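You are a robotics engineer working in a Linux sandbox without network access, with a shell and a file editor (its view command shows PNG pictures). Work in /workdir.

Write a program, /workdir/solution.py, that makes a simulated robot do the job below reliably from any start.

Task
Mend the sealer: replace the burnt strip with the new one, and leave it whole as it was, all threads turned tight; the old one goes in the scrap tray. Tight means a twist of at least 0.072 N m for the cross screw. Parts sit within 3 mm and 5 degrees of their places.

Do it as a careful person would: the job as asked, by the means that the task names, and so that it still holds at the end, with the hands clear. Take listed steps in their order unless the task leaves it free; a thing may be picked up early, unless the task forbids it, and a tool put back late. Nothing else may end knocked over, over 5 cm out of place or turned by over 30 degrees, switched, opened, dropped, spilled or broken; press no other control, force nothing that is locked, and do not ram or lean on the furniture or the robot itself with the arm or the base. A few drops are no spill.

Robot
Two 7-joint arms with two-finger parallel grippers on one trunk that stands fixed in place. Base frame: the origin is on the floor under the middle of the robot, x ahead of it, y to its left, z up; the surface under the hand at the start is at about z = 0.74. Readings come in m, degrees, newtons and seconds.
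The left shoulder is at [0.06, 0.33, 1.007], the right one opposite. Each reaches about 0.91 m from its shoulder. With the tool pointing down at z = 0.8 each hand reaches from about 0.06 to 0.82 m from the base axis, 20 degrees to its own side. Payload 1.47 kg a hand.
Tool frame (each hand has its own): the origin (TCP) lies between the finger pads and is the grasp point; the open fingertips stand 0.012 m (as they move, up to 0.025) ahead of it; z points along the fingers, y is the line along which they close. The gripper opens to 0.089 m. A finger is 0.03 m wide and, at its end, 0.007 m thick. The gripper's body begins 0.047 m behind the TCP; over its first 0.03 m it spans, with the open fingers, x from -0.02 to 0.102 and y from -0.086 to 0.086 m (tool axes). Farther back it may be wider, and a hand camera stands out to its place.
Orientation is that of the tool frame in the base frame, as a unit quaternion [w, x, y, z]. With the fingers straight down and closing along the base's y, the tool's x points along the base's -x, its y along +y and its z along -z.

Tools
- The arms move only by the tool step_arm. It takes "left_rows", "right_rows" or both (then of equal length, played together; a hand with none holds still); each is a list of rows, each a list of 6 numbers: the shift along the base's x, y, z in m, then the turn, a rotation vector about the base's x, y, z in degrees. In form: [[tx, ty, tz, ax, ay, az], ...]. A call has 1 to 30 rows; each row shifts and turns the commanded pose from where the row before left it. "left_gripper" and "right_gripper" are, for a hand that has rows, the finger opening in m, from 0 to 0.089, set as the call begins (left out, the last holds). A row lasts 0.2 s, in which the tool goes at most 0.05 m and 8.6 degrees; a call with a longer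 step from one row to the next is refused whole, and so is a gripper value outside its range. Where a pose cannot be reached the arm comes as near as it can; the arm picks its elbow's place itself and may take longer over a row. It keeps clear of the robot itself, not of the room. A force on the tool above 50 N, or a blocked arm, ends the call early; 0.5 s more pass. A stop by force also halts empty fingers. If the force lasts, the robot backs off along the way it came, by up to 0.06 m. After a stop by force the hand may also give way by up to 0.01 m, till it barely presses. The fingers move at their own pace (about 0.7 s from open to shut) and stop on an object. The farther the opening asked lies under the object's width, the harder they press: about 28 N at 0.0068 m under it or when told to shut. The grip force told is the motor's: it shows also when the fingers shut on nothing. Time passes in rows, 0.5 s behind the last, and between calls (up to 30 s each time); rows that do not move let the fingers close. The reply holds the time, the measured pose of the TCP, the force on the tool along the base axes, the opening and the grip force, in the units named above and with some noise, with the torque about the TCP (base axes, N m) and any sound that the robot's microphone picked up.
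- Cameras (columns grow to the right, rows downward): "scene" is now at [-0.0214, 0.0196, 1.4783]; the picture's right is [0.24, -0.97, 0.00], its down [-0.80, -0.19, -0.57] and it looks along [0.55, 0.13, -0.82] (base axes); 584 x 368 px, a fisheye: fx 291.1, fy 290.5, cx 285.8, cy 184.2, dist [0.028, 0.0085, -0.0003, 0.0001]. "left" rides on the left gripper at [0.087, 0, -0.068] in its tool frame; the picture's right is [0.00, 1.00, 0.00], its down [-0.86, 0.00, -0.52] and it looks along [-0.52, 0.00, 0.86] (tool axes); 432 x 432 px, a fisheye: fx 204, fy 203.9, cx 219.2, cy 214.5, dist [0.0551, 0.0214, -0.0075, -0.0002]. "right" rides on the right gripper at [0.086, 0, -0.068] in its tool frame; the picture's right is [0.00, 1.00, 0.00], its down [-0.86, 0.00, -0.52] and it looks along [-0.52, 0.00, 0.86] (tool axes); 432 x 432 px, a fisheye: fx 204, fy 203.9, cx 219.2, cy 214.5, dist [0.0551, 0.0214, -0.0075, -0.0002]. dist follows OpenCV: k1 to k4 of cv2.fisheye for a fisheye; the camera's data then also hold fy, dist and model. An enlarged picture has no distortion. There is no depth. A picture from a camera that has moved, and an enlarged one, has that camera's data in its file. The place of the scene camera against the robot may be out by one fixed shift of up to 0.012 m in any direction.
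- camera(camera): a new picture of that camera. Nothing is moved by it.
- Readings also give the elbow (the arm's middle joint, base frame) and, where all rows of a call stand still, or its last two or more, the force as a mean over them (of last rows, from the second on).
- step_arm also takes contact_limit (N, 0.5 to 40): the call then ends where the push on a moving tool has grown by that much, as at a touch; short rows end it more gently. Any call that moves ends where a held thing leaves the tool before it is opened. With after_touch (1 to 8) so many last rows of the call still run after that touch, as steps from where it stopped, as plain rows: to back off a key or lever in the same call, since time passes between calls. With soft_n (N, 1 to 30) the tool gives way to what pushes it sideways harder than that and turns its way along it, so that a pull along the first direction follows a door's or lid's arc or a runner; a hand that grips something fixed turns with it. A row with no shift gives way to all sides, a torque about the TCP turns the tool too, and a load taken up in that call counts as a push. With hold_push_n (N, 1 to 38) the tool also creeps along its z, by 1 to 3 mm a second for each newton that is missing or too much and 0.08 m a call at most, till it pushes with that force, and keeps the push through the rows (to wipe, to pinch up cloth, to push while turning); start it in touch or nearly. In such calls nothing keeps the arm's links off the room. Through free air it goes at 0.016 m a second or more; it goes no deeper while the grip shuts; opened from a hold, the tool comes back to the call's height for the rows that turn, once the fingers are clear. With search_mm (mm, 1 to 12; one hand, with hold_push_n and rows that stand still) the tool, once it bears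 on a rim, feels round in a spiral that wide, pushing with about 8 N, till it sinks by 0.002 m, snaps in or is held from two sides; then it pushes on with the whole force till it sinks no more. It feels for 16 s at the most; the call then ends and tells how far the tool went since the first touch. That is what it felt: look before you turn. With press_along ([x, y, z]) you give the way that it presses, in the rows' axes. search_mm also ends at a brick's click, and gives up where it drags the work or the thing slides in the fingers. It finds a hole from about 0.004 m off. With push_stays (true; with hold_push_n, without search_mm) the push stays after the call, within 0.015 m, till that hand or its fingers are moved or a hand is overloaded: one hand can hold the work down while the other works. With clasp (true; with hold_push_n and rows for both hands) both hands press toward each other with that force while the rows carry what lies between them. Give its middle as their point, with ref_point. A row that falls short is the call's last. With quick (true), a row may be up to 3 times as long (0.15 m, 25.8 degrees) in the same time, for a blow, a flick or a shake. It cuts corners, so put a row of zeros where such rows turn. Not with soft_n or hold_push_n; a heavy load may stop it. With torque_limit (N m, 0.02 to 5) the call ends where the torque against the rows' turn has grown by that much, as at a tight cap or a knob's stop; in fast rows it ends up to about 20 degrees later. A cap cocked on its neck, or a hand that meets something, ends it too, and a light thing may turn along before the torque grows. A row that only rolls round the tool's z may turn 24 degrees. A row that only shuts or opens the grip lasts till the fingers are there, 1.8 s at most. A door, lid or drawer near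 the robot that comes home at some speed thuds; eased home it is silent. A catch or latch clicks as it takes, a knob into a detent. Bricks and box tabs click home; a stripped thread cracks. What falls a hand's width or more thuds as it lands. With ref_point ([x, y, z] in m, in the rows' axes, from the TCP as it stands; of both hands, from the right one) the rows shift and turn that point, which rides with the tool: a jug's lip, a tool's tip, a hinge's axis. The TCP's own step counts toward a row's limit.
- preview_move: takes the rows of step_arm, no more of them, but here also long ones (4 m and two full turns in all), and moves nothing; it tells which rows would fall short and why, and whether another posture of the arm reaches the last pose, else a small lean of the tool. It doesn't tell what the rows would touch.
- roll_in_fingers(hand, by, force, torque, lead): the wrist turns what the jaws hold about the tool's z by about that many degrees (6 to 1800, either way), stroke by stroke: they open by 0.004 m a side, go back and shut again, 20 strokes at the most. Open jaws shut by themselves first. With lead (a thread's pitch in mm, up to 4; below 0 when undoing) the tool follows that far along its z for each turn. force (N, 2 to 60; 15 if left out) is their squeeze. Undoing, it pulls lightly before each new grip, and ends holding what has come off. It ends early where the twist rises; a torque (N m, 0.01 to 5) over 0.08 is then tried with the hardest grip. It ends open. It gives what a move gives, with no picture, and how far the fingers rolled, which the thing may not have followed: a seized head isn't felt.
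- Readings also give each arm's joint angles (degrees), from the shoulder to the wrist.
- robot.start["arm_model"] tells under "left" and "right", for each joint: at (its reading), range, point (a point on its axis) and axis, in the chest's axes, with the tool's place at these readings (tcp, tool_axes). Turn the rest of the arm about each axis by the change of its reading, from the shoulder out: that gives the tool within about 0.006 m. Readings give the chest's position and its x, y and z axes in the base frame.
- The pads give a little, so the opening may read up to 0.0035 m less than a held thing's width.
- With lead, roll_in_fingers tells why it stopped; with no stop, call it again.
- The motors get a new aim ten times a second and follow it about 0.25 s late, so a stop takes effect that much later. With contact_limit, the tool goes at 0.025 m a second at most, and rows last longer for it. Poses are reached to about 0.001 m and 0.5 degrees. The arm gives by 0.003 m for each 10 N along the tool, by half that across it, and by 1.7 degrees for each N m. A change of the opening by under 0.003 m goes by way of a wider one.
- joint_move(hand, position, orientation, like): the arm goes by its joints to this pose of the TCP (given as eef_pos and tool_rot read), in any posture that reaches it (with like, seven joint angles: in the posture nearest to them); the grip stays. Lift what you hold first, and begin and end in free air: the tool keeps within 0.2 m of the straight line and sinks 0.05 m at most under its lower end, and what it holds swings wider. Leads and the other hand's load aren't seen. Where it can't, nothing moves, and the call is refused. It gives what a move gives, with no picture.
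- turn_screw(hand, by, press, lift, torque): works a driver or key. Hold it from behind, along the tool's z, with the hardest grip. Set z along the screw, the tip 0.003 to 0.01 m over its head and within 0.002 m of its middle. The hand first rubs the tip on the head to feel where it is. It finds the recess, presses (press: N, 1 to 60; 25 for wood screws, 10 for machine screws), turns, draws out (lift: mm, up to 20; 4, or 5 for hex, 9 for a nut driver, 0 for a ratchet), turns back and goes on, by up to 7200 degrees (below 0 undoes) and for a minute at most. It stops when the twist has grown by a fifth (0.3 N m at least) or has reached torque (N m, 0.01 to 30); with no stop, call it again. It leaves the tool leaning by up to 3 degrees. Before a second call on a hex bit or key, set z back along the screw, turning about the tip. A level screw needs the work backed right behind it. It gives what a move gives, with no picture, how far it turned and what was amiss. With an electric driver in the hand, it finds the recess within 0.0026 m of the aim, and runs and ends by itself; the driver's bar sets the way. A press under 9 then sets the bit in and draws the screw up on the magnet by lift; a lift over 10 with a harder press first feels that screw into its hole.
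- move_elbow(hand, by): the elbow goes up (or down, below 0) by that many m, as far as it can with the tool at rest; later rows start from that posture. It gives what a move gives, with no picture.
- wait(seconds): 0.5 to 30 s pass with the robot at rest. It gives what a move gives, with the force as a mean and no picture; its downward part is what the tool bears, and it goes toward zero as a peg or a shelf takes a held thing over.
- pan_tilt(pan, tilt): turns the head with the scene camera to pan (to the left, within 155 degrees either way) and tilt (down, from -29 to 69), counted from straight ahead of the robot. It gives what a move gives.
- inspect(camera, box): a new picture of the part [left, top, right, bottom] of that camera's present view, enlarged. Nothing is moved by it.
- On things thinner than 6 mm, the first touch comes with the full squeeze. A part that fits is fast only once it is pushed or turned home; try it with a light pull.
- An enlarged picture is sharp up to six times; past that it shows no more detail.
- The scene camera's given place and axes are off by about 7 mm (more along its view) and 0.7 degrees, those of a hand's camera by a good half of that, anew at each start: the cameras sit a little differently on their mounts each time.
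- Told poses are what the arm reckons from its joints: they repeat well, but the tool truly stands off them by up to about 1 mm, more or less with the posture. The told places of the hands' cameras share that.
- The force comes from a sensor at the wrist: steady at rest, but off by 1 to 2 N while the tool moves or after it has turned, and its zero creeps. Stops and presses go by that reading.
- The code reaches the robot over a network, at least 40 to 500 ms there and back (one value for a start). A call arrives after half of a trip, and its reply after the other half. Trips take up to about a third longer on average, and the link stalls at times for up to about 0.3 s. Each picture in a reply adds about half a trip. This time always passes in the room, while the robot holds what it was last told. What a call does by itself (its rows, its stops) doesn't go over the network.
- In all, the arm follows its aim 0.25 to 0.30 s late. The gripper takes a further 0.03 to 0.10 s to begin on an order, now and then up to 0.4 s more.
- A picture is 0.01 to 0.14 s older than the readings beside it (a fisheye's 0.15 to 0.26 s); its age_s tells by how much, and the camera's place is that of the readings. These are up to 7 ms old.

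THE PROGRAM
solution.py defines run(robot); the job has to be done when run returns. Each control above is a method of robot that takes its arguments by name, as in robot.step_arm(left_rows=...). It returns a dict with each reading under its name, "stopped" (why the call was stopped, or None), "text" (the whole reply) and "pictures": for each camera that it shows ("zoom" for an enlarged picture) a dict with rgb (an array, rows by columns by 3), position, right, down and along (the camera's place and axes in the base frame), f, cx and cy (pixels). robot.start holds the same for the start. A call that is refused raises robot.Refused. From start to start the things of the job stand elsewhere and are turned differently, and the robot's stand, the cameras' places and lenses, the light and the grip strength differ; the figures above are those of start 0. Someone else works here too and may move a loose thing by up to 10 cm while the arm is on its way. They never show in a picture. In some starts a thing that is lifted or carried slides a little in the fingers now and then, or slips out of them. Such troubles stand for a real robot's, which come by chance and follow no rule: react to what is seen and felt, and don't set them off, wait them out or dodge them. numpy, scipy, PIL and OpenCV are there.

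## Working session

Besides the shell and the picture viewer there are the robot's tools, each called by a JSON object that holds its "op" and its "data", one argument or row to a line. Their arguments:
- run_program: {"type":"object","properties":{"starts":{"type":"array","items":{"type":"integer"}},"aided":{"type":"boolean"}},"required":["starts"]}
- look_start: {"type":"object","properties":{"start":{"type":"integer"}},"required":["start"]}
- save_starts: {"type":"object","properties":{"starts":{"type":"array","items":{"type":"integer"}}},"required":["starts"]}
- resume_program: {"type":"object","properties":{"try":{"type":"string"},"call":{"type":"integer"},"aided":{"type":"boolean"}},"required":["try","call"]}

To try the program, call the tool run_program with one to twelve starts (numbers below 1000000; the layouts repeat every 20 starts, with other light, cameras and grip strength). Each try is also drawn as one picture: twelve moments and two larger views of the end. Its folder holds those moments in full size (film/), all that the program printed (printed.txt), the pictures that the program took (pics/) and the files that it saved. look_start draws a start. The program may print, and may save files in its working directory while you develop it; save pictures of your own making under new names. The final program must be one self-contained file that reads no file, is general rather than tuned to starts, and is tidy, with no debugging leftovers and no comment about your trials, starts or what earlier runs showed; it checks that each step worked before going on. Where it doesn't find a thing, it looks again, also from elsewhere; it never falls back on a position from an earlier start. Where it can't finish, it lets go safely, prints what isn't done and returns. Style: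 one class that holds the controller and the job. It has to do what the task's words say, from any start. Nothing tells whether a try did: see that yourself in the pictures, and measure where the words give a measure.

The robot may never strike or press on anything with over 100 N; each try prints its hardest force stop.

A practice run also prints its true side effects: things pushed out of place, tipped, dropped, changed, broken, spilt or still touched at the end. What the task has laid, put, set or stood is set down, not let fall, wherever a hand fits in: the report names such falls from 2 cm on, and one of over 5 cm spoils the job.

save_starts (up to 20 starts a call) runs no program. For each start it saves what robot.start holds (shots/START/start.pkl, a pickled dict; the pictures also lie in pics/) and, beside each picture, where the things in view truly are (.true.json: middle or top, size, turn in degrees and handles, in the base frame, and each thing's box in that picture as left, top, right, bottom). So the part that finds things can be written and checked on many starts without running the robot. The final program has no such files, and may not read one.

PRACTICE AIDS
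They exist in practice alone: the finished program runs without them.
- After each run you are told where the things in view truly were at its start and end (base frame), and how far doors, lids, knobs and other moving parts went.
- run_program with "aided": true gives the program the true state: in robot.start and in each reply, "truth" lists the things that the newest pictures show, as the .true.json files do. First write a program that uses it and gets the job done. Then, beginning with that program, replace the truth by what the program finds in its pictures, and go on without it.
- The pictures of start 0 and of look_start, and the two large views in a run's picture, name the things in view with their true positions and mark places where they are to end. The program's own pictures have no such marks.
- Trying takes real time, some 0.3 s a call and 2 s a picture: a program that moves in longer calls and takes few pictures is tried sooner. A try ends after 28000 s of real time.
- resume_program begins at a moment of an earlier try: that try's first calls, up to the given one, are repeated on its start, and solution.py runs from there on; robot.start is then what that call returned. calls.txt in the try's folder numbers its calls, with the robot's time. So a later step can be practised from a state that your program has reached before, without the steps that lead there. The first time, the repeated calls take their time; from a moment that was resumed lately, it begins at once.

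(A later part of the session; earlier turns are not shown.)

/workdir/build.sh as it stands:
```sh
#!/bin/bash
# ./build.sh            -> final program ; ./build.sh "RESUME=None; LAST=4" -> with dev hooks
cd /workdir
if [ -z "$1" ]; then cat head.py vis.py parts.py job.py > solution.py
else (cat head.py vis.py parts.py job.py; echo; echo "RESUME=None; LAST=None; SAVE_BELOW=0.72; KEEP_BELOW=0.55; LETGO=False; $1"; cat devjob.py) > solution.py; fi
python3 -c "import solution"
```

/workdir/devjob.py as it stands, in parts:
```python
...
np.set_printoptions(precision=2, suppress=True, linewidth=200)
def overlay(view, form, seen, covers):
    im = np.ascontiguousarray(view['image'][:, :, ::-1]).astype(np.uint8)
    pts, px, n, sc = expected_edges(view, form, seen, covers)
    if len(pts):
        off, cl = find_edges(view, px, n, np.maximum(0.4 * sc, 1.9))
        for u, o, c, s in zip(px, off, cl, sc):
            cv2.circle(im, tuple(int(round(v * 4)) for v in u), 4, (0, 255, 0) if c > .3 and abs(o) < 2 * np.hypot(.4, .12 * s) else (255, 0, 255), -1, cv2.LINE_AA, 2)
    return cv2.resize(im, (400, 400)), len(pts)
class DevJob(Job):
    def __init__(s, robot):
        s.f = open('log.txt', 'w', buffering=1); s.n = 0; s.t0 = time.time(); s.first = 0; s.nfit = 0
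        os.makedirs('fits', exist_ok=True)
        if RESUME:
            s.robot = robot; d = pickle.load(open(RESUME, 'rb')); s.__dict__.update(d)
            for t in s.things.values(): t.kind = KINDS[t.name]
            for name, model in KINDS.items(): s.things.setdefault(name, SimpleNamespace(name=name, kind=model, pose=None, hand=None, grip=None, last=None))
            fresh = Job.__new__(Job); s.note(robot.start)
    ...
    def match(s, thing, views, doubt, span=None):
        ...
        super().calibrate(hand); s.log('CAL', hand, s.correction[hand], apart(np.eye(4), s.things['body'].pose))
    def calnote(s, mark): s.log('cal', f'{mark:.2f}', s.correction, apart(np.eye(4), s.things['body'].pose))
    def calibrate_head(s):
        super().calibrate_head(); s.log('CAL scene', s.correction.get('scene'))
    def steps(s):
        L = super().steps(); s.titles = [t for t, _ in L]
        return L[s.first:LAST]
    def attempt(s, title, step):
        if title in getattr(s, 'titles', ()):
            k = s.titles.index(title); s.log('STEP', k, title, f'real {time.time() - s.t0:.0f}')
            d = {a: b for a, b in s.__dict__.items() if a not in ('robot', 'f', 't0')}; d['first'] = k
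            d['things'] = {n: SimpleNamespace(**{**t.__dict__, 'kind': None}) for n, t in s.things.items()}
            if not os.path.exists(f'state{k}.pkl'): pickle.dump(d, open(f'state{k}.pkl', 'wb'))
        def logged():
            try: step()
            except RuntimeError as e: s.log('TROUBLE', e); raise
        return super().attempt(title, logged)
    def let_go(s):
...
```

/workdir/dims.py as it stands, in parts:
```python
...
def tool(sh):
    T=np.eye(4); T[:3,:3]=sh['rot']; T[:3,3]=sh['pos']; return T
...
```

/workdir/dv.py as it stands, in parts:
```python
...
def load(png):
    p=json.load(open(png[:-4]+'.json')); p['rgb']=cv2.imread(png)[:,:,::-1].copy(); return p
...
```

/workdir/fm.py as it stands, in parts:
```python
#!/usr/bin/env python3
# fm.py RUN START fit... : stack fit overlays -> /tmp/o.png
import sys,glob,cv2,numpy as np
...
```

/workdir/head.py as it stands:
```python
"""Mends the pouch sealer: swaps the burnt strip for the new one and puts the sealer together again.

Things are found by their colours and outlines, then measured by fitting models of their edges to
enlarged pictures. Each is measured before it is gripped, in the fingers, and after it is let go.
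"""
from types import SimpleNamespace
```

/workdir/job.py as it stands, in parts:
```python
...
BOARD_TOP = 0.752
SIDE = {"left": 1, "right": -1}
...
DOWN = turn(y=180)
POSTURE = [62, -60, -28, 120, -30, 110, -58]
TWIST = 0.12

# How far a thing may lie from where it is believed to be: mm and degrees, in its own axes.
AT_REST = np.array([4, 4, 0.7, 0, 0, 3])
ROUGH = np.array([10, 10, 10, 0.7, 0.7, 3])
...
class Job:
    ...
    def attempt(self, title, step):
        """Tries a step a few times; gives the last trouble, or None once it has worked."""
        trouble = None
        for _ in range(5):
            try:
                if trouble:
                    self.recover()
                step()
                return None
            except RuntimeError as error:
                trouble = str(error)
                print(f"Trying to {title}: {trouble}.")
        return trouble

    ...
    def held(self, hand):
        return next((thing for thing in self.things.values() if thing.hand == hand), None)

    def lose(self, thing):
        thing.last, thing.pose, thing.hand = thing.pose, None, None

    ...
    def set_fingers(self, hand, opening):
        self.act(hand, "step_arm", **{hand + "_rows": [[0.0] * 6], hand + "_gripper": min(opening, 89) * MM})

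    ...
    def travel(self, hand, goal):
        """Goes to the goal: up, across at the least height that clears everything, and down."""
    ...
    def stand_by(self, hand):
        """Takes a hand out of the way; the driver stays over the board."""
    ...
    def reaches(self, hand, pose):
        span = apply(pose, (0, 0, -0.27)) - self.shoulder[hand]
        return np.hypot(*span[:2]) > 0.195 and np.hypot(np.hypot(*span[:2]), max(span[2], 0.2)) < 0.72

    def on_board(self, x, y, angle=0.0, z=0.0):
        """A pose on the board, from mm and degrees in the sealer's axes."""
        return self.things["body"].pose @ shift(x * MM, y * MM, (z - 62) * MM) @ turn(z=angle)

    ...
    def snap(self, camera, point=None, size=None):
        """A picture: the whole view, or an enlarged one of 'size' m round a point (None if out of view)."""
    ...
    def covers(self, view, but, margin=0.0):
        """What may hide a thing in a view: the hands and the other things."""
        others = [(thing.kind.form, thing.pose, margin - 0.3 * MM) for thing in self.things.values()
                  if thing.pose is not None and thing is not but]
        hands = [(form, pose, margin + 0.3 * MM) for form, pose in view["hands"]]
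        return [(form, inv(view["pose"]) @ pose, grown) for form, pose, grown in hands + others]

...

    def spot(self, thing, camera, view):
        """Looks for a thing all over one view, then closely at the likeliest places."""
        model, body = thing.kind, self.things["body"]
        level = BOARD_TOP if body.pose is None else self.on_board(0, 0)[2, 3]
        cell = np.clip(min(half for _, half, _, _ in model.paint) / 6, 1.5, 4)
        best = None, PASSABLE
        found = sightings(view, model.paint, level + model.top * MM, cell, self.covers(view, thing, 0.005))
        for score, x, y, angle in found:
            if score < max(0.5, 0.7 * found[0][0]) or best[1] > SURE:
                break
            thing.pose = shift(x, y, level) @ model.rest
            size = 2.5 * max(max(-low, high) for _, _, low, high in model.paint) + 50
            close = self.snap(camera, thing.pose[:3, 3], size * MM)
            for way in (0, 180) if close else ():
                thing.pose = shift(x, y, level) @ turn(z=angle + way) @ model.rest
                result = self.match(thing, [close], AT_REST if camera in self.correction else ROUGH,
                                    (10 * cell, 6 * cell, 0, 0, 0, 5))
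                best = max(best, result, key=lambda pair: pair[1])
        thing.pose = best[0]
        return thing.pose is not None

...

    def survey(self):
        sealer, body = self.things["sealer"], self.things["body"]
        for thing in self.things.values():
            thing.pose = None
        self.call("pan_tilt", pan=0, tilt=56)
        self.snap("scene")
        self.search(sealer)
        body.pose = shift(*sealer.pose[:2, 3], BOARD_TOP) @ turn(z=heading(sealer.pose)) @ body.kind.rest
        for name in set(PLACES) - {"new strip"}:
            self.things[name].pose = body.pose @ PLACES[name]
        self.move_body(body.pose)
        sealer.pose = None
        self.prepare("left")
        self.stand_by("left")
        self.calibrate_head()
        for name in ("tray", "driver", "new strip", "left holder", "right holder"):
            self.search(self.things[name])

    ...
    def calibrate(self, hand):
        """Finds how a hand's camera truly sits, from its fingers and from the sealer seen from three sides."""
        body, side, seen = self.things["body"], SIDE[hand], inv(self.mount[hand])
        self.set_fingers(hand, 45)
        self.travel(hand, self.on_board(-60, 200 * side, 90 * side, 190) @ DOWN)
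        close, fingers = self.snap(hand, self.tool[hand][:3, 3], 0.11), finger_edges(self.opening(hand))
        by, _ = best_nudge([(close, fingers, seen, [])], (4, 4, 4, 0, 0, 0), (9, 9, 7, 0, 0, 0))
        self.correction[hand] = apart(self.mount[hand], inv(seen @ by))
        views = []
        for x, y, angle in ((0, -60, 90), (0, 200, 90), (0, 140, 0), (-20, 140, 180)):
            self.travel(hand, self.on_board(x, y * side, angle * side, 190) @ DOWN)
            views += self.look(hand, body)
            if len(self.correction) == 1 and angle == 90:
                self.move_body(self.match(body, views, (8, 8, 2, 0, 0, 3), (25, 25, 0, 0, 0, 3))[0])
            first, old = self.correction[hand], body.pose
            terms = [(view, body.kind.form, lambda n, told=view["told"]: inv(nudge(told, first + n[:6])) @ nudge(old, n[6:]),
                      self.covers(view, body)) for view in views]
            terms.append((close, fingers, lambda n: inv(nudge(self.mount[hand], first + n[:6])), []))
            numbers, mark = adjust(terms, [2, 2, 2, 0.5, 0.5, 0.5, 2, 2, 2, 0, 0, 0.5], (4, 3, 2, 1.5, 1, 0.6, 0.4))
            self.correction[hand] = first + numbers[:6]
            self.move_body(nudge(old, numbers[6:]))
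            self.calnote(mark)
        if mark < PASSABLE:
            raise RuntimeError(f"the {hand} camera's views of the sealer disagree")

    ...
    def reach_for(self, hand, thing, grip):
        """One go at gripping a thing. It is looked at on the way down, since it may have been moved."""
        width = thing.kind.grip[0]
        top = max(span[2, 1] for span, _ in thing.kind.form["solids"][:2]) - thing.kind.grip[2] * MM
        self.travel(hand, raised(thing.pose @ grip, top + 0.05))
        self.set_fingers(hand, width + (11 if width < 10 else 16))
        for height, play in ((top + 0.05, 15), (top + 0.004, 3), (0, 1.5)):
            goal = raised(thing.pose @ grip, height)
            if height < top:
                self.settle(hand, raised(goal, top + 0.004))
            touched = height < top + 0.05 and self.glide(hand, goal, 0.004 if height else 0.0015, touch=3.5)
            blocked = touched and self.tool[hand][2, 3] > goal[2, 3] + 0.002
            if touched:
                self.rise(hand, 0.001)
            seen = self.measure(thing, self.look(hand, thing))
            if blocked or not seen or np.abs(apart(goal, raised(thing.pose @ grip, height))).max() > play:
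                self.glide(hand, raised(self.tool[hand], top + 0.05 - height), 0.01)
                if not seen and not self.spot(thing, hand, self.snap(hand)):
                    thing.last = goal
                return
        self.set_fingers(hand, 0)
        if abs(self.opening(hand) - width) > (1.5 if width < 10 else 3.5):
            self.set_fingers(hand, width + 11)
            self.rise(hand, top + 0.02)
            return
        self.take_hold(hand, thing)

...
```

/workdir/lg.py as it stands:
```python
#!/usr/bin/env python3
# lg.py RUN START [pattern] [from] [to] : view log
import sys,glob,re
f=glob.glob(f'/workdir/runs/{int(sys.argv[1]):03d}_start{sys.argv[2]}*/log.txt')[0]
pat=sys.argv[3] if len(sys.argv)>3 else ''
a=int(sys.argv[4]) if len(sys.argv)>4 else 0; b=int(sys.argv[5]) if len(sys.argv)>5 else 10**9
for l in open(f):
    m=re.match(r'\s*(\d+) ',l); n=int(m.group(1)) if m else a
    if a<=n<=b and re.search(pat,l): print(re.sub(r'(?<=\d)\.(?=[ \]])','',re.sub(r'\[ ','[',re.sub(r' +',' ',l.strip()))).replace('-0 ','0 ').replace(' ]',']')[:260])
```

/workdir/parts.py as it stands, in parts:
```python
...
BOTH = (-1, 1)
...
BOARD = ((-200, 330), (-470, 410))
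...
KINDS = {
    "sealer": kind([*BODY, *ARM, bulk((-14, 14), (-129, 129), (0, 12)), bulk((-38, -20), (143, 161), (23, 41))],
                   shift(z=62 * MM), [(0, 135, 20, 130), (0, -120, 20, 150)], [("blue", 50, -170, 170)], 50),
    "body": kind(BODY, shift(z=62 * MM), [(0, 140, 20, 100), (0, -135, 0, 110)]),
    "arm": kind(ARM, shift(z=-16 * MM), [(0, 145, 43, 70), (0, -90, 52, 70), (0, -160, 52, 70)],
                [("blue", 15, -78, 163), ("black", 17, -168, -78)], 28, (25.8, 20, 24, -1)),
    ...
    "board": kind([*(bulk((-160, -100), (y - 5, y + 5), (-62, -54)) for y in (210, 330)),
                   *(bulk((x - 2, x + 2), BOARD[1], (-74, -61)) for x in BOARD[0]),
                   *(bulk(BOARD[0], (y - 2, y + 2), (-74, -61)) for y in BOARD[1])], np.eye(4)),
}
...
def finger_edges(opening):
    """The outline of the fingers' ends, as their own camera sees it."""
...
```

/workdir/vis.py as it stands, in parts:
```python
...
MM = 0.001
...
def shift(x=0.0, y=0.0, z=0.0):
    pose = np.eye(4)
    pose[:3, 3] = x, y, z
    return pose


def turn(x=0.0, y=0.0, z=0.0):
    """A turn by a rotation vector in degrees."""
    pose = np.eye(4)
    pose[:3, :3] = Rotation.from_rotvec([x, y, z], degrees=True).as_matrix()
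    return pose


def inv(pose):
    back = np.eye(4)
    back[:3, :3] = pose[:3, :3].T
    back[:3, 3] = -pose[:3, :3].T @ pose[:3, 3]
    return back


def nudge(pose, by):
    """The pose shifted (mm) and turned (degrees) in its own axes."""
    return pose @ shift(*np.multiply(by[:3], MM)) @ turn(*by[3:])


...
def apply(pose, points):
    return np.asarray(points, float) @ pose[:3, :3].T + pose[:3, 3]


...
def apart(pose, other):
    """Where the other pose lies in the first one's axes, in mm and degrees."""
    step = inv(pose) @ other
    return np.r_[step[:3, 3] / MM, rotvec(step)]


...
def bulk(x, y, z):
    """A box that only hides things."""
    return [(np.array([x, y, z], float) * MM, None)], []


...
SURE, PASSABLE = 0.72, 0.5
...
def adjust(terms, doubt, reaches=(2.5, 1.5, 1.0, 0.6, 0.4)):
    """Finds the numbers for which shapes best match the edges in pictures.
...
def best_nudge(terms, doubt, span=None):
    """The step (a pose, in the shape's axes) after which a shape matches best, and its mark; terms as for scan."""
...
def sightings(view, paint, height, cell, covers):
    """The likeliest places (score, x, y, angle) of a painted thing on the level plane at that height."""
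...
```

```bash
cd /workdir && python3 - <<'EOF'
j=open('job.py').read()
a=j.index('    def spot(self, thing'); b=j.index('    def survey(self):')
new='''    def spot(self, thing, camera, views):
        """Looks for a thing all over some views, then closely at the likeliest places."""
        model = thing.kind
        level = BOARD_TOP if self.things["body"].pose is None else self.on_board(0, 0)[2, 3]
        cell = np.clip(min(half for _, half, _, _ in model.paint) / 6, 1.5, 4)
        size = 2.5 * max(max(-low, high) for _, _, low, high in model.paint) + 50
        found = sorted((one for view in views if view for one in
                        sightings(view, model.paint, level + model.top * MM, cell, self.covers(view, thing, 0.005))),
                       reverse=True)
        best = None, PASSABLE
        for score, x, y, angle in found[:6]:
            if score < max(0.5, 0.6 * found[0][0]) or best[1] > SURE:
                break
            close = self.snap(camera, (x, y, level + model.top * MM), size * MM)
            for way in (0, 180) if close else ():
                thing.pose = shift(x, y, level) @ turn(z=angle + way) @ model.rest
                result = self.match(thing, [close], AT_REST if camera in self.correction else ROUGH,
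                                    (10 * cell, 6 * cell, 0, 0, 0, 5))
                best = max(best, result, key=lambda pair: pair[1])
        thing.pose = best[0]
        return thing.pose is not None

    def viewpoints(self, thing):
        """Goes from one place to look from to the next; yields the camera and its views."""
        for hand in SIDE:
            self.stand_by(hand)
        near = [] if thing.last is None else [thing.last[:3, 3]]
        for point in near:
            yield "scene", [self.snap("scene", point, 0.4)]
        yield "scene", [self.snap("scene", (0.45, y, BOARD_TOP), 0.62) for y in (0.02, -0.23, 0.27)]
        for x, y, *_ in near + [(0.36, 0.3), (0.36, -0.25), (0.4, 0.03), (0.55, -0.2)]:
            for hand in sorted(SIDE, key=lambda side: -SIDE[side] * y):
                goal = shift(x, y, BOARD_TOP + 0.24) @ turn(z=90 * SIDE[hand]) @ DOWN
                if self.reaches(hand, goal) and not self.held(hand):
                    self.travel(hand, goal)
                    yield hand, [self.snap(hand)]
                    self.stand_by(hand)

    def search(self, thing):
        if thing.pose is not None:
            self.lose(thing)
        if not any(self.spot(thing, camera, views) for camera, views in self.viewpoints(thing)):
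            raise RuntimeError(f"the {thing.name} is nowhere to be seen")

'''
j=j[:a]+new+j[b:]
j=j.replace("self.spot(thing, hand, self.snap(hand))","self.spot(thing, hand, [self.snap(hand)])")
old=j[j.index("        self.set_fingers(hand, 45)\n"):j.index("        views = []\n        for x, y, angle in")]
j=j.replace(old,'''        self.travel(hand, self.on_board(-90, 200 * side, 90 * side, 190) @ DOWN)
        fingers = []
        for opening in (20, 89, 55):
            self.set_fingers(hand, opening)
            view = self.snap(hand, apply(self.tool[hand], (0, 0, 0.01)), (opening + 50) * MM)
            fingers += 4 * [(view, finger_edges(self.opening(hand)))]
        by, _ = best_nudge([(view, form, seen, []) for view, form in fingers], (4, 4, 4, 0, 0, 0), (9, 9, 7, 0, 0, 0))
        self.correction[hand] = apart(self.mount[hand], inv(seen @ by))
        self.calnote(_)
''')
j=j.replace('''            terms.append((close, fingers, lambda n: inv(nudge(self.mount[hand], first + n[:6])), []))
''','''            terms += [(view, form, lambda n: inv(nudge(self.mount[hand], first + n[:6])), []) for view, form in fingers]
''')
j=j.replace('''        if mark < PASSABLE:
            raise RuntimeError(f"the {hand} camera's views''','''        self.caldump(hand, views, fingers)
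        if mark < PASSABLE:
            raise RuntimeError(f"the {hand} camera's views''')
open('job.py','w').write(j)
p=open('parts.py').read()
p=p.replace('''                   *(bulk((x - 2, x + 2), BOARD[1], (-74, -61)) for x in BOARD[0]),
                   *(bulk(BOARD[0], (y - 2, y + 2), (-74, -61)) for y in BOARD[1])], np.eye(4)),''','''                   *(bulk((x, x + 40 * s)[::s], (-520, 460), (-74, -61)) for x, s in zip(BOARD[0], BOTH)),
                   *(bulk((-240, 370), (y, y + 40 * s)[::s], (-74, -61)) for y, s in zip(BOARD[1], BOTH))], np.eye(4)),''')
open('parts.py','w').write(p)
d=open('devjob.py').read()
d=d.replace("    def steps(s):","""    def caldump(s, hand, views, fingers):
        h=lambda v: {**v, 'image': v['image'].astype(np.float16)}
        if CALDUMP: pickle.dump(dict(views=[h(v) for v in views], covers=[s.covers(v, s.things['body']) for v in views], fingers=[(h(v), f) for v, f in fingers[::4]], mount=s.mount[hand], corr=s.correction[hand], body=s.things['body'].pose), open(f'cal_{hand}.pkl', 'wb'))
    def steps(s):""")
d=d.replace("s.correction, apart(np.eye(4), s.things['body'].pose))","list(s.correction.values())[-1], apart(np.eye(4), s.things['body'].pose))")
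d=d.replace('''        return super().attempt(title, logged)''','''        return super().attempt(title, logged)''')
open('devjob.py','w').write(d)
b=open('build.sh').read().replace("LETGO=False;","LETGO=False; CALDUMP=False; TRIES=2;")
open('build.sh','w').write(b)
j=open('job.py').read()
j=j.replace("for _ in range(5):\n            try:","for _ in range(TRIES):\n            try:").replace("TWIST = 0.12\n","TWIST = 0.12\nTRIES = 5\n")
open('job.py','w').write(j)
EOF
./build.sh "LAST=4; SAVE_BELOW=1.1; CALDUMP=True"
```

```text
(no output)
```

{"op": "run_program", "data": {
  "starts": [0,21,35,47],
  "aided": true
}}

```text
start 0: the program ran to its end; ended at 424 s after 195 calls; force stops 0; side effects: none; picture: runs/021_start0/film.png
truly, at the start (base frame, m): new strip middle [0.272, 0.3, 0.764], turned -90.0 degrees; strip cover middle [0.402, 0.03, 0.82], turned -90.0 degrees; sealer arm middle [0.402, 0.027, 0.851], turned -90.0 degrees; hinge pin middle [0.395, 0.182, 0.846], turned -90.0 degrees; sealer scrap top [0.48, -0.305, 0.756], turned -90.0 degrees; sealer body middle [0.4, 0.03, 0.805], turned -90.0 degrees; scrap tray middle [0.48, -0.305, 0.762], turned -90.0 degrees; sealer board middle [0.467, 0.0, 0.754], turned -90.0 degrees; cross screwdriver middle [0.262, -0.27, 0.767], turned 90.0 degrees; leaflet middle [0.635, 0.2, 0.885], turned -90.0 degrees
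truly, at the end (base frame, m): new strip middle [0.272, 0.3, 0.764], turned -90.0 degrees; strip cover middle [0.402, 0.03, 0.82], turned -90.0 degrees; sealer arm middle [0.402, 0.027, 0.851], turned -90.0 degrees; hinge pin middle [0.395, 0.182, 0.846], turned -90.0 degrees; cross screw middle [0.402, -0.088, 0.813], turned -90.0 degrees; sealer scrap top [0.48, -0.305, 0.756], turned -90.0 degrees; cross screwdriver middle [0.262, -0.27, 0.767], turned 90.0 degrees; scrap tray middle [0.48, -0.305, 0.762], turned -90.0 degrees
Trying to find the sealer and the tools: the new strip is nowhere to be seen.
Trying to find the sealer and the tools: the new strip is nowhere to be seen.
Gave up: the new strip is nowhere to be seen. Not done: find the sealer and the tools; pull the hinge pin; lift off the arm; lay the new strip ready.

start 21: the program ran to its end; ended at 439 s after 197 calls; force stops 0; side effects: none; picture: runs/021_start21/film.png
truly, at the start (base frame, m): new strip middle [0.272, 0.35, 0.764], turned -90.0 degrees; strip cover middle [0.402, 0.08, 0.82], turned -90.0 degrees; sealer arm middle [0.402, 0.077, 0.851], turned -90.0 degrees; hinge pin middle [0.395, 0.232, 0.846], turned -90.0 degrees; sealer scrap top [0.48, -0.255, 0.756], turned -90.0 degrees; leaflet middle [0.635, 0.25, 0.885], turned -90.0 degrees; sealer body middle [0.401, 0.08, 0.805], turned -90.0 degrees; sealer board middle [0.467, 0.05, 0.754], turned -90.0 degrees; cross screwdriver middle [0.262, -0.22, 0.767], turned 90.0 degrees; scrap tray middle [0.48, -0.255, 0.762], turned -90.0 degrees
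truly, at the end (base frame, m): new strip middle [0.272, 0.35, 0.764], turned -90.0 degrees; strip cover middle [0.402, 0.08, 0.82], turned -90.0 degrees; sealer arm middle [0.402, 0.077, 0.851], turned -90.0 degrees; hinge pin middle [0.395, 0.232, 0.846], turned -90.0 degrees; sealer scrap top [0.48, -0.255, 0.756], turned -90.0 degrees; cross screwdriver middle [0.262, -0.22, 0.767], turned 90.0 degrees; scrap tray middle [0.48, -0.255, 0.762], turned -90.0 degrees; leaflet middle [0.635, 0.25, 0.885], turned -90.0 degrees
Trying to find the sealer and the tools: the new strip is nowhere to be seen.
Trying to find the sealer and the tools: the new strip is nowhere to be seen.
Gave up: the new strip is nowhere to be seen. Not done: find the sealer and the tools; pull the hinge pin; lift off the arm; lay the new strip ready.

start 35: the program ran to its end; ended at 433 s after 306 calls; force stops 0; side effects: none; picture: runs/021_start35/film.png
truly, at the start (base frame, m): new strip middle [0.372, 0.25, 0.764], turned -90.0 degrees; strip cover middle [0.502, -0.02, 0.82], turned -90.0 degrees; sealer arm middle [0.502, -0.023, 0.851], turned -90.0 degrees; hinge pin middle [0.495, 0.132, 0.846], turned -90.0 degrees; sealer scrap top [0.58, -0.355, 0.756], turned -90.0 degrees; sealer body middle [0.5, -0.02, 0.805], turned -90.0 degrees; cross screwdriver middle [0.362, -0.32, 0.767], turned 90.0 degrees; sealer board middle [0.567, -0.05, 0.754], turned -90.0 degrees
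truly, at the end (base frame, m): new strip middle [0.372, 0.25, 0.764], turned -90.0 degrees; strip cover middle [0.502, -0.02, 0.82], turned -90.0 degrees; sealer arm middle [0.397, -0.034, 0.773], turned -89.0 degrees; hinge pin middle [0.497, 0.255, 0.761], turned -91.0 degrees; sealer scrap top [0.58, -0.355, 0.756], turned -90.0 degrees; sealer body middle [0.501, -0.02, 0.805], turned -90.0 degrees; cross screwdriver middle [0.362, -0.32, 0.767], turned 90.0 degrees; leaflet middle [0.735, 0.15, 0.885], turned -90.0 degrees; sealer board middle [0.567, -0.05, 0.754], turned -90.0 degrees; scrap tray middle [0.58, -0.355, 0.762], turned -90.0 degrees
Trying to lay the new strip ready: the new strip could not be gripped.
Trying to lay the new strip ready: the new strip could not be gripped.
Gave up: the new strip could not be gripped. Not done: lay the new strip ready.

start 47: the program ran to its end; ended at 389 s after 194 calls; force stops 0; side effects: none; picture: runs/021_start47/film.png
truly, at the start (base frame, m): new strip middle [0.272, 0.4, 0.764], turned -90.0 degrees; strip cover middle [0.402, 0.13, 0.82], turned -90.0 degrees; sealer arm middle [0.402, 0.127, 0.851], turned -90.0 degrees; hinge pin middle [0.395, 0.282, 0.846], turned -90.0 degrees; sealer scrap top [0.48, -0.205, 0.756], turned -90.0 degrees; sealer body middle [0.401, 0.13, 0.805], turned -90.0 degrees; sealer board middle [0.467, 0.1, 0.754], turned -90.0 degrees; leaflet middle [0.635, 0.3, 0.885], turned -90.0 degrees; scrap tray middle [0.48, -0.205, 0.762], turned -90.0 degrees; cross screwdriver middle [0.262, -0.17, 0.767], turned 90.0 degrees
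truly, at the end (base frame, m): new strip middle [0.272, 0.4, 0.764], turned -90.0 degrees; strip cover middle [0.402, 0.13, 0.82], turned -90.0 degrees; sealer arm middle [0.402, 0.127, 0.851], turned -90.0 degrees; hinge pin middle [0.395, 0.282, 0.846], turned -90.0 degrees; sealer scrap top [0.48, -0.205, 0.756], turned -90.0 degrees; leaflet middle [0.635, 0.3, 0.885], turned -90.0 degrees; cross screwdriver middle [0.262, -0.17, 0.767], turned 90.0 degrees; scrap tray middle [0.48, -0.205, 0.762], turned -90.0 degrees
Trying to find the sealer and the tools: the new strip is nowhere to be seen.
Trying to find the sealer and the tools: the new strip is nowhere to be seen.
Gave up: the new strip is nowhere to be seen. Not done: find the sealer and the tools; pull the hinge pin; lift off the arm; lay the new strip ready.
```

```bash
cd /workdir && for s in 0 21 35 47; do ./lg.py 21 $s ' cal |CAL' 0 60; done; ./lg.py 21 0 'new strip' 0 100 | head -30; ./lg.py 21 35 'fit|STEP|TROU' 50 200 | head -70
```

```text
19 28 cal 0.51 [-0.44 -1.64 2.66 0 0 0] [397.28 27.93 814 0 0 -0.09]
24 33 cal 0.68 [0.54 -2.94 3.43 -0.59 -0.18 0.73] [401.76 32.84 815.17 0 0 0.25]
27 39 cal 0.67 [0.58 -2.12 3.19 -0.15 -0.18 0.79] [401.52 31.74 812.88 0 0 0.08]
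32 46 cal 0.59 [0.88 -1.35 2.54 0.36 -0.33 0.79] [401.46 29.71 814.22 0 0 -0.12]
35 54 cal 0.64 [0.97 -1.7 1.99 0.26 -0.32 0.78] [401.25 29.78 814.63 0 0 -0.09]
35 54 CAL left [0.97 -1.7 1.99 0.26 -0.32 0.78] [401.25 29.78 814.63 0 0 -0.09]
40 61 CAL scene [-0.12 -2.18 -10.94 0.27 0.07 0.03]
21 34 cal 0.79 [-0.98 4.3 0.33 0 0 0] [408.67 84.24 814 0 0 -0.38]
26 38 cal 0.81 [-0.62 3.09 0.7 -0.59 -0.2 -0.1] [400.19 81.34 814.39 0 0 -0.17]
29 44 cal 0.73 [-1.17 3.45 0.6 -0.38 0.02 -0.2] [399.54 80.42 812.96 0 0 -0.09]
34 51 cal 0.59 [-1.49 3.23 0.49 -0.54 0.23 -0.1] [399.04 80.79 812.37 0 0 -0.1]
38 60 cal 0.53 [-0.69 3.17 0.14 -0.15 -0.26 -0.38] [400.52 78.89 813.5 0 0 0.08]
38 60 CAL left [-0.69 3.17 0.14 -0.15 -0.26 -0.38] [400.52 78.89 813.5 0 0 0.08]
43 67 CAL scene [2.09 7.1 -2.58 -0.15 0.16 0.43]
21 30 cal 0.76 [1.27 3.28 -3.78 0 0 0] [491.72 -19.56 814 0 0 -0.19]
25 34 cal 0.71 [2.21 3.31 -3.79 -0.01 -0.37 0.18] [502.18 -20 815.72 0 0 -0.05]
29 40 cal 0.55 [1.91 3.54 -3.75 0.09 -0.24 0.23] [498.81 -20.9 815.51 0 0 -1.28]
33 46 cal 0.70 [2.14 3.79 -3.72 0.22 -0.37 0.16] [502.16 -20.77 814.54 0 0 -0.08]
38 55 cal 0.73 [2.11 4.04 -3.64 0.32 -0.4 0.15] [502.2 -20.8 814.01 0 0 -0.11]
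38 55 CAL left [2.11 4.04 -3.64 0.32 -0.4 0.15] [502.2 -20.8 814.01 0 0 -0.11]
43 62 CAL scene [-1.15 -13.04 6.45 -0.33 0.16 -0.06]
20 27 cal 0.67 [-1.73 1.7 -0.1 0 0 0] [395.34 140.73 814 0 0 -0.03]
24 31 cal 0.69 [-0.45 0.54 -0.28 -0.44 -0.62 -0.23] [400.5 132.11 815.52 0 0 -0.2]
27 35 cal 0.57 [-0.81 1.17 -0.53 -0.1 -0.47 -0.29] [393.12 131.06 815.22 0 0 -2.78]
32 42 cal 0.38 [-0.82 2.35 -1.14 0.65 -0.46 -0.28] [393.99 129.37 814.54 0 0 -2.44]
35 49 cal 0.53 [-0.41 1.96 -0.85 0.37 -0.67 -0.31] [397.26 129.08 815 0 0 -1.34]
35 49 CAL left [-0.41 1.96 -0.85 0.37 -0.67 -0.31] [397.26 129.08 815 0 0 -1.34]
40 55 CAL scene [3.13 -12.08 -7.32 -0.37 0.65 0.37]
52 61 fit13 new strip 0.35 moved [-0.7 -3.78 -0.04 0 0 -0.15] at [-211.47 -364.34 -62.04 0 0 179.95]
52 61 fit14 new strip 0.34 moved [0.72 3.66 -0.11 0 0 -0.14] at [-211.45 -364.46 -62.11 0 0 -0.05]
53 61 fit15 new strip 0.23 moved [-0.31 0.4 0.01 0 0 -0.41] at [-209.92 301.99 -61.99 0 0 179.68]
53 61 fit16 new strip 0.23 moved [0.33 -0.34 -0.07 0 0 -0.4] at [-209.9 302.05 -62.07 0 0 -0.31]
54 61 fit17 new strip 0.22 moved [-0.41 -1.02 -0.08 0 0 -0.2] at [-210.91 45.4 -62.08 0 0 179.89]
54 61 fit18 new strip 0.23 moved [0.41 -6.4 -0.06 0 0 -0.19] at [-210.9 37.99 -62.06 0 0 -0.1]
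55 61 fit19 new strip 0.21 moved [0.28 -0.95 -0.02 0 0 -0.29] at [-211.43 -62.66 -62.02 0 0 179.8]
55 61 fit20 new strip 0.19 moved [-0.28 0.93 -0.02 0 0 -0.29] at [-211.43 -62.69 -62.02 0 0 -0.2]
56 61 fit21 new strip 0.22 moved [0.14 -8.34 -0.09 0 0 -0.33] at [-210.18 178.73 -62.09 0 0 179.76]
56 61 fit22 new strip 0.25 moved [-0.12 8.33 -0.17 0 0 -0.34] at [-210.15 178.72 -62.17 0 0 -0.24]
57 61 fit23 new strip 0.19 moved [-0.14 -10.75 -0.08 0 0 -0.3] at [-210.83 -174.36 -62.08 0 0 179.79]
57 61 fit24 new strip 0.19 moved [0.09 0.67 -0.15 0 0 -0.31] at [-210.86 -184.44 -62.15 0 0 -0.22]
61 126 fit25 new strip 0.33 moved [-1.02 -0.48 0.18 0 0 -0.32] at [-198.47 149.88 -61.82 0 0 179.77]
61 126 fit26 new strip 0.32 moved [-6.71 8.13 -0.07 0 0 -1.97] at [-206.21 157.52 -62.07 0 0 -1.88]
62 126 fit27 new strip 0.40 moved [3.26 -6.91 -0.16 0 0 -0.17] at [-202.85 211.81 -62.16 0 0 179.92]
62 126 fit28 new strip 0.43 moved [-3.24 6.87 -0.15 0 0 -0.18] at [-202.83 211.77 -62.15 0 0 -0.09]
63 126 fit29 new strip 0.38 moved [-1.34 -2.31 0 0 0 -0.25] at [-198.31 247.72 -62 0 0 179.84]
63 126 fit30 new strip 0.24 moved [-6.42 -0.9 -0.15 0 0 -1.9] at [-206.06 244.5 -62.15 0 0 -1.81]
64 126 fit31 new strip 0.30 moved [-1.44 -0.44 0.09 0 0 -0.32] at [-198.27 286.35 -61.91 0 0 179.77]
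64 126 fit32 new strip 0.27 moved [1.43 0.58 0.03 0 0 -0.35] at [-198.27 286.49 -61.97 0 0 -0.26]
70 141 fit33 new strip 0.34 moved [3.41 -1.11 -3.71 0.03 0.03 0.14] at [-202.41 -159.99 -65.71 0.05 -0.05 -179.77]
70 141 fit34 new strip 0.35 moved [-3.66 -4.51 1.6 0.01 0.01 1.84] at [-202.64 -165.61 -60.4 0.01 0.01 1.93]
71 141 fit35 new strip 0.34 moved [6.04 7.53 -3.15 -0.01 0.01 1.83] at [-204.95 -209.14 -65.15 0.02 0.02 -178.08]
71 141 fit36 new strip 0.34 moved [-6.02 -7.53 -3.11 0.01 -0.01 1.83] at [-204.94 -209.13 -65.11 0.01 -0.01 1.93]
72 141 fit37 new strip 0.25 moved [9.48 -7.1 -3.9 0.05 0.46 0.25] at [-206.72 -322.01 -65.9 0.72 -0.08 -179.66]
72 141 fit38 new strip 0.23 moved [-5.05 -8.45 3.42 0.14 -0.58 0.21] at [-202.26 -337.54 -58.58 0.15 -0.58 0.3]
73 141 fit39 new strip 0.45 moved [4.78 8.53 2.18 -0.02 0.35 0.06] at [-203.63 -250.63 -59.82 0.56 0.04 -179.84]
73 141 fit40 new strip 0.42 moved [-7.01 -5.01 -4.85 0.04 0.01 1.86] at [-205.87 -247.11 -66.85 0.04 0.01 1.96]
79 160 fit41 new strip 0.35 moved [-0.47 0.6 0.14 0 0 0.35] at [124.31 -368.18 -61.86 0 0 -179.56]
79 160 fit42 new strip 0.36 moved [0.47 -0.63 0.14 0 0 0.34] at [124.31 -368.21 -61.86 0 0 0.43]
51 62 fit11 driver 0.74 moved [-1.67 4.45 0.03 0 0 -2.87] at [-140.89 -350.6 -47.07 -3.8 -0.18 -0.36]
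51 62 fit12 driver 0.27 moved [0.73 9.95 -0.02 0 0 6.54] at [-139.32 -364.92 -47.48 0.2 5.68 -170.87]
55 62 fit13 new strip 0.18 moved [-0.31 -1.25 0.12 0 0 0.02] at [-212.88 -4.35 -61.88 0 0 -179.87]
55 62 fit14 new strip 0.20 moved [0.36 6.82 0.04 0 0 0] at [-212.84 1.22 -61.96 0 0 0.11]
56 62 fit15 new strip 0.15 moved [-0.49 -5.49 0.09 0 0 0.11] at [-212.9 98.88 -61.91 0 0 -179.78]
56 62 fit16 new strip 0.17 moved [0.47 5.55 0.08 0 0 0.13] at [-212.92 98.94 -61.92 0 0 0.24]
57 62 fit17 new strip 0.28 moved [-1.62 1.52 0.04 0 0 -0.17] at [-212.15 303.38 -61.96 0 0 179.94]
57 62 fit18 new strip 0.26 moved [1.63 -1.61 0.01 0 0 -0.17] at [-212.15 303.29 -61.99 0 0 -0.06]
58 62 fit19 new strip 0.29 moved [-0.55 3.46 0 0 0 0.01] at [-213.1 239.93 -62 0 0 -179.88]
58 62 fit20 new strip 0.28 moved [0.6 -3.64 -0.04 0 0 -0.02] at [-213.05 239.76 -62.04 0 0 0.09]
59 62 fit21 new strip 0.25 moved [-0.32 -9.45 0.12 0 0 -0.06] at [-212.6 -147.65 -61.88 0 0 -179.95]
59 62 fit22 new strip 0.25 moved [0.32 9.45 0.12 0 0 -0.06] at [-212.6 -147.65 -61.88 0 0 0.05]
60 62 fit23 new strip 0.13 moved [-0.5 0.87 0.1 0 0 -0.04] at [-212.76 34.03 -61.9 0 0 -179.93]
60 62 fit24 new strip 0.13 moved [0.5 -0.87 0.1 0 0 -0.04] at [-212.76 34.03 -61.9 0 0 0.07]
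64 125 fit25 new strip 0.71 moved [1.37 4.48 -0.03 0 0 -0.15] at [-129.57 267.57 -62.03 0 0 179.95]
64 125 fit26 new strip 0.71 moved [-1.37 -4.48 -0.03 0 0 -0.15] at [-129.57 267.57 -62.03 0 0 -0.05]
65 125 fit27 new strip 0.51 moved [0.1 -3.25 -0.26 0 0 -0.03] at [-206.16 191.16 -62.26 0 0 -179.92]
65 125 fit28 new strip 0.51 moved [-0.1 10.84 -0.14 0 0 -0.01] at [-206.17 198.75 -62.14 0 0 0.1]
66 125 fit29 new strip 0.53 moved [0.05 2.86 0.02 0 0 0.02] at [-206.17 225.55 -61.98 0 0 -179.87]
66 125 fit30 new strip 0.53 moved [-0.05 -8.69 -0.14 0 0 -0.02] at [-206.17 219.72 -62.14 0 0 0.09]
67 125 fit31 new strip 0.33 moved [8.98 7.73 -0.23 0 0 -0.12] at [-206.24 297.17 -62.23 0 0 179.99]
67 125 fit32 new strip 0.28 moved [-8.98 -1.55 -0.3 0 0 -0.08] at [-206.25 303.36 -62.3 0 0 0.02]
73 135 fit33 left holder 0.98 moved [0.83 -3.15 -0.13 0 0 -0.01] at [-61.18 -305.46 -46.13 0 0 -119.9]
73 135 fit34 left holder 0.98 moved [-0.83 3.15 -0.13 0 0 -0.01] at [-61.18 -305.46 -46.13 0 0 60.1]
77 135 fit35 right holder 0.98 moved [0.17 -3.43 -0.1 0 0 0] at [-61.18 -260.42 -46.1 0 0 -119.89]
77 135 fit36 right holder 0.98 moved [-0.17 3.43 -0.1 0 0 0] at [-61.18 -260.42 -46.1 0 0 60.11]
77 135 STEP 1 pull the hinge pin real 237
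81 161 fit37 pin 0.68 moved [-0.34 0.15 0.29 0 0 -0.06] at [-20.35 152.34 32.29 0 0 -90.06]
83 165 fit38 pin 0.77 moved [0.03 -0.1 0.4 0 0 -0.07] at [-20.44 152.32 32.69 0 0 -90.13]
89 173 fit39 pin 0.74 moved [-0.19 -0.49 0.25 0 0 -0.23] at [-20.93 152.51 32.94 0 0 -90.36]
95 183 fit40 pin H 0.97 moved [-0.04 0.3 -0.46 0.07 0 0.25] at [-19.37 274.88 -9.09 0.05 -0.16 -89.58]
102 191 fit41 pin H 0.97 moved [0.04 -0.19 0.18 0.04 0 0] at [-20.51 275.17 -43.34 0.08 -0.16 -90.07]
112 204 fit42 pin 0.87 moved [-1.2 -0.57 0.11 0 0 -0.49] at [-19.73 275.38 -51.33 0.09 -0.09 -90.6]
112 204 STEP 2 lift off the arm real 270
120 212 fit43 arm 0.55 moved [0.58 1.57 0.68 0 0 0.04] at [0.58 1.57 0.68 0 0 0.04]
124 217 fit44 arm 0.86 moved [0.06 -0.88 0.49 0 0 -0.01] at [0.64 0.68 1.17 0 0 0.03]
131 226 fit45 arm 0.94 moved [0.36 -0.29 0.29 0 0 -0.03] at [1 0.39 1.46 0 0 0]
138 235 fit46 arm H 0.84 moved [0.07 2.82 -2.94 0.59 0.03 -0.4] at [-104.84 -8.21 -36.01 0.77 0.02 -0.38]
146 243 fit47 arm H 0.86 moved [-0.02 0.08 0.59 0.26 -0.12 -0.02] at [-104.68 -10.82 -67.36 -0.01 -0.04 0.1]
159 257 fit48 arm 0.73 moved [0.18 -4.56 2.21 0 0 0.61] at [-104.45 -13.89 -76.94 0.53 -0.09 0.67]
159 257 STEP 3 lay the new strip ready real 314
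165 265 fit49 new strip 0.25 moved [0.17 13.58 1.48 0 0 0.3] at [-129.39 281.15 -60.55 0 0 0.25]
168 268 fit50 new strip 0.50 moved [-0.27 0.65 1.62 0 0 -0.06] at [-129.44 269.9 -60.38 0 0 -179.96]
168 268 fit51 new strip 0.40 moved [0.27 -0.65 1.57 0 0 -0.06] at [-129.44 269.9 -60.43 0 0 0.05]
169 268 fit52 new strip 0.23 moved [1.14 1.36 0.44 0 0 -0.08] at [-129.42 309.7 -61.56 0 0 -179.98]
169 268 fit53 new strip 0.23 moved [-1.14 -1.36 0.44 0 0 -0.08] at [-129.42 309.7 -61.56 0 0 0.02]
170 268 fit54 new strip 0.13 moved [-0.3 -8.33 0.5 0 0 -0.12] at [-129.34 238.38 -61.5 0 0 179.99]
170 268 fit55 new strip 0.14 moved [0.31 8.34 0.52 0 0 -0.12] at [-129.34 238.39 -61.48 0 0 -0.01]
171 268 fit56 new strip 0.28 moved [-3.39 4.28 0.25 0 0 -3.6] at [-198.24 227.14 -61.75 0 0 176.51]
171 268 fit57 new strip 0.28 moved [3.39 -4.29 0.27 0 0 -3.6] at [-198.24 227.14 -61.73 0 0 -3.5]
176 276 fit58 new strip 0.28 moved [-0.17 9.81 0.58 0 0 0.15] at [-129.62 279.71 -59.8 0 0 0.19]
179 279 fit59 new strip 0.36 moved [0.06 2.81 1.57 0 0 0] at [-129.79 279.75 -60.43 0 0 -179.89]
179 279 fit60 new strip 0.36 moved [-0.06 -2.82 1.58 0 0 0] at [-129.79 279.74 -60.42 0 0 0.11]
180 279 fit61 new strip 0.23 moved [0.04 -10.07 0.45 0 0 0.07] at [-129.72 252.12 -61.55 0 0 -179.82]
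180 279 fit62 new strip 0.28 moved [-0.04 10.1 0.54 0 0 0.08] at [-129.72 252.15 -61.46 0 0 0.18]
181 279 fit63 new strip 0.27 moved [-3.39 4.98 0.09 0 0 -3.55] at [-198.23 226.44 -61.91 0 0 176.55]
181 279 fit64 new strip 0.26 moved [0.91 -9.11 0 0 0 -5.05] at [-200.71 222.3 -62 0 0 -4.95]
185 290 fit65 new strip 0.20 moved [-1.71 0.5 -0.02 0 0 -0.18] at [-212.07 304.4 -62.02 0 0 179.93]
185 290 fit66 new strip 0.21 moved [1.73 -0.44 -0.03 0 0 -0.16] at [-212.04 304.46 -62.03 0 0 -0.05]
186 290 fit67 new strip 0.19 moved [-0.81 -5.1 0.06 0 0 -0.1] at [-212.74 182.5 -61.94 0 0 -179.99]
186 290 fit68 new strip 0.18 moved [0.81 -9.3 0.02 0 0 -0.12] at [-212.7 168.1 -61.98 0 0 -0.01]
187 290 fit69 new strip 0.25 moved [-1.3 4.04 0.11 0 0 -0.18] at [-212.3 215.36 -61.89 0 0 179.93]
187 290 fit70 new strip 0.23 moved [1.3 -4.07 0.12 0 0 -0.18] at [-212.31 215.33 -61.88 0 0 -0.07]
188 290 fit71 new strip 0.29 moved [-1.42 -5.8 0.08 0 0 -0.17] at [-212.28 270.2 -61.92 0 0 179.93]
188 290 fit72 new strip 0.25 moved [1.41 5.81 0.1 0 0 -0.17] at [-212.3 270.21 -61.9 0 0 -0.06]
192 290 fit73 new strip 0.17 moved [-0.41 -9.72 0.09 0 0 -0.04] at [-212.79 4.12 -61.91 0 0 -179.93]
192 290 fit74 new strip 0.17 moved [0.41 9.72 0.09 0 0 -0.04] at [-212.79 4.12 -61.91 0 0 0.07]
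193 290 fit75 new strip 0.15 moved [-0.59 7.72 0.09 0 0 0.07] at [-212.78 85.68 -61.91 0 0 -179.82]
193 290 fit76 new strip 0.16 moved [0.59 -7.71 0.09 0 0 0.07] at [-212.77 85.68 -61.91 0 0 0.18]
194 290 fit77 new strip 0.22 moved [-1.48 -9.37 0 0 0 -0.4] at [-212.31 314.27 -62 0 0 179.7]
```

```bash
cd /workdir && cat > t_cal.py <<'EOF'
import sys,time,pickle
from types import SimpleNamespace
exec(open('vis.py').read()+open('parts.py').read())
src=open('devjob.py').read(); exec(src[src.index('def overlay'):src.index('class DevJob')])
np.set_printoptions(precision=2,suppress=True,linewidth=200)
TR={0:(402,30),21:(402,80),35:(502,-20),47:(402,130)}
ims=[]
for n in TR:
    d=pickle.load(open(f'runs/021_start{n}/cal_left.pkl','rb'))
    for v in d['views']+[v for v,f in d['fingers']]: v['image']=v['image'].astype(np.float32)
    seen=inv(nudge(d['mount'],d['corr']))
    if n in (0,47): ims.append(np.hstack([overlay(v,f,seen,[])[0] for v,f in d['fingers']]))
    for v,f in d['fingers']:
        by,m=best_nudge([(v,f,seen,[])],(4,4,4,0,0,0)); print(n,'finger',apart(np.eye(4),by)[:3],round(m,2),end=' | ')
    print()
    old=shift(TR[n][0]*MM,TR[n][1]*MM,.814); first=d['corr']
    keys=[tuple(np.round(v['told'][:3,3],2)) for v in d['views']]; idx=[]; k=-1
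    for i,v in enumerate(d['views']):
        if v['lens'].get('model')=='fisheye': k+=1
        idx.append(k)
    for sig in (0,0.6):
        terms=[(v,KINDS['body'].form,lambda x,told=v['told'],k=k: inv(nudge(told,first+x[:6]))@shift(*x[12+3*k:15+3*k]*MM)@nudge(old,x[6:12]),[(f,inv(nudge(v['told'],first))@old@inv(d['body'])@v['pose']@p,m) if j>1 else (f,p,m) for j,(f,p,m) in enumerate(c)]) for v,c,k in zip(d['views'],d['covers'],idx)]
        terms+=[(v,f,lambda x: inv(nudge(d['mount'],first+x[:6])),[]) for v,f in d['fingers']]*2
        t=time.time(); x,m=adjust(terms,[2,2,2,.5,.5,.5,2,2,2,0,0,.5]+[sig]*12,(4,3,2,1.5,1,.6,.4))
        print('  ',sig,first+x[:6],x[6:12],x[12:],round(m,2),round(time.time()-t,1))
cv2.imwrite('/tmp/o.png',np.vstack(ims))
EOF
python3 t_cal.py
```

```text
0 finger [ 1.31  0.16 -1.1 ] 1.0 | 0 finger [-0.15 -0.06  0.13] 0.67 | 0 finger [ 0.77  0.09 -0.7 ] 0.91 | 
   0 [ 0.7  -2.97  2.22 -0.01 -0.25  0.78] [-0.74 -0.17 -0.16  0.    0.   -0.08] [0. 0. 0. 0. 0. 0. 0. 0. 0. 0. 0. 0.] 0.74 0.6
   0.6 [ 0.68 -2.17  2.64 -0.07 -0.23  0.75] [-0.67  0.49 -0.39  0.    0.   -0.03] [-0.12  0.59  0.13  0.03  0.75 -0.55  1.13 -0.6   0.36 -1.1  -0.7   0.02] 0.8 0.7
21 finger [ 1.96  0.03 -1.02] 1.0 | 21 finger [ 0.17 -0.07  0.46] 0.67 | 21 finger [ 0.96 -0.   -0.17] 0.85 | 
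   0 [-1.31  3.06 -1.46 -0.36 -0.16 -0.32] [-1.35 -0.95  1.05  0.    0.    0.01] [0. 0. 0. 0. 0. 0. 0. 0. 0. 0. 0. 0.] 0.62 0.7
   0.6 [-0.62  3.12  0.12 -0.45 -0.2  -0.18] [-1.96 -0.37  0.    0.    0.   -0.15] [ 0.02  0.75  0.21 -0.63  0.33 -0.41  1.4   0.05  0.6  -0.96 -1.17 -0.41] 0.75 0.8
35 finger [ 1.49  0.03 -1.81] 1.0 | 35 finger [-0.6  -0.21  0.36] 0.68 | 35 finger [-0.38 -0.05 -0.08] 0.5 | 
   0 [ 2.02  4.13 -3.55  0.36 -0.38  0.16] [ 0.2  -0.8   0.05  0.    0.   -0.11] [0. 0. 0. 0. 0. 0. 0. 0. 0. 0. 0. 0.] 0.75 0.7
   0.6 [ 2.26  3.78 -3.93  0.24 -0.39  0.19] [ 0.   -0.74  0.23  0.    0.   -0.11] [ 0.13 -0.02  0.66 -0.04 -0.08 -0.11 -0.1   0.13  0.57  0.01 -0.09 -1.1 ] 0.79 0.8
47 finger [ 1.89  0.13 -2.05] 0.85 | 47 finger [-0.18 -0.05  0.03] 0.67 | 47 finger [ 0.09  0.07 -0.09] 0.85 | 
   0 [-0.48  2.08 -0.99  0.47 -0.69 -0.39] [-1.3  -0.81  0.28  0.    0.   -0.05] [0. 0. 0. 0. 0. 0. 0. 0. 0. 0. 0. 0.] 0.62 0.6
   0.6 [-0.65  1.58 -0.84  0.21 -0.54 -0.26] [-1.7  -0.55  0.07  0.    0.   -0.18] [-0.12  0.5   0.31 -0.41  0.31 -0.49  0.78  0.14  0.46 -0.4  -1.   -0.28] 0.76 0.7
```

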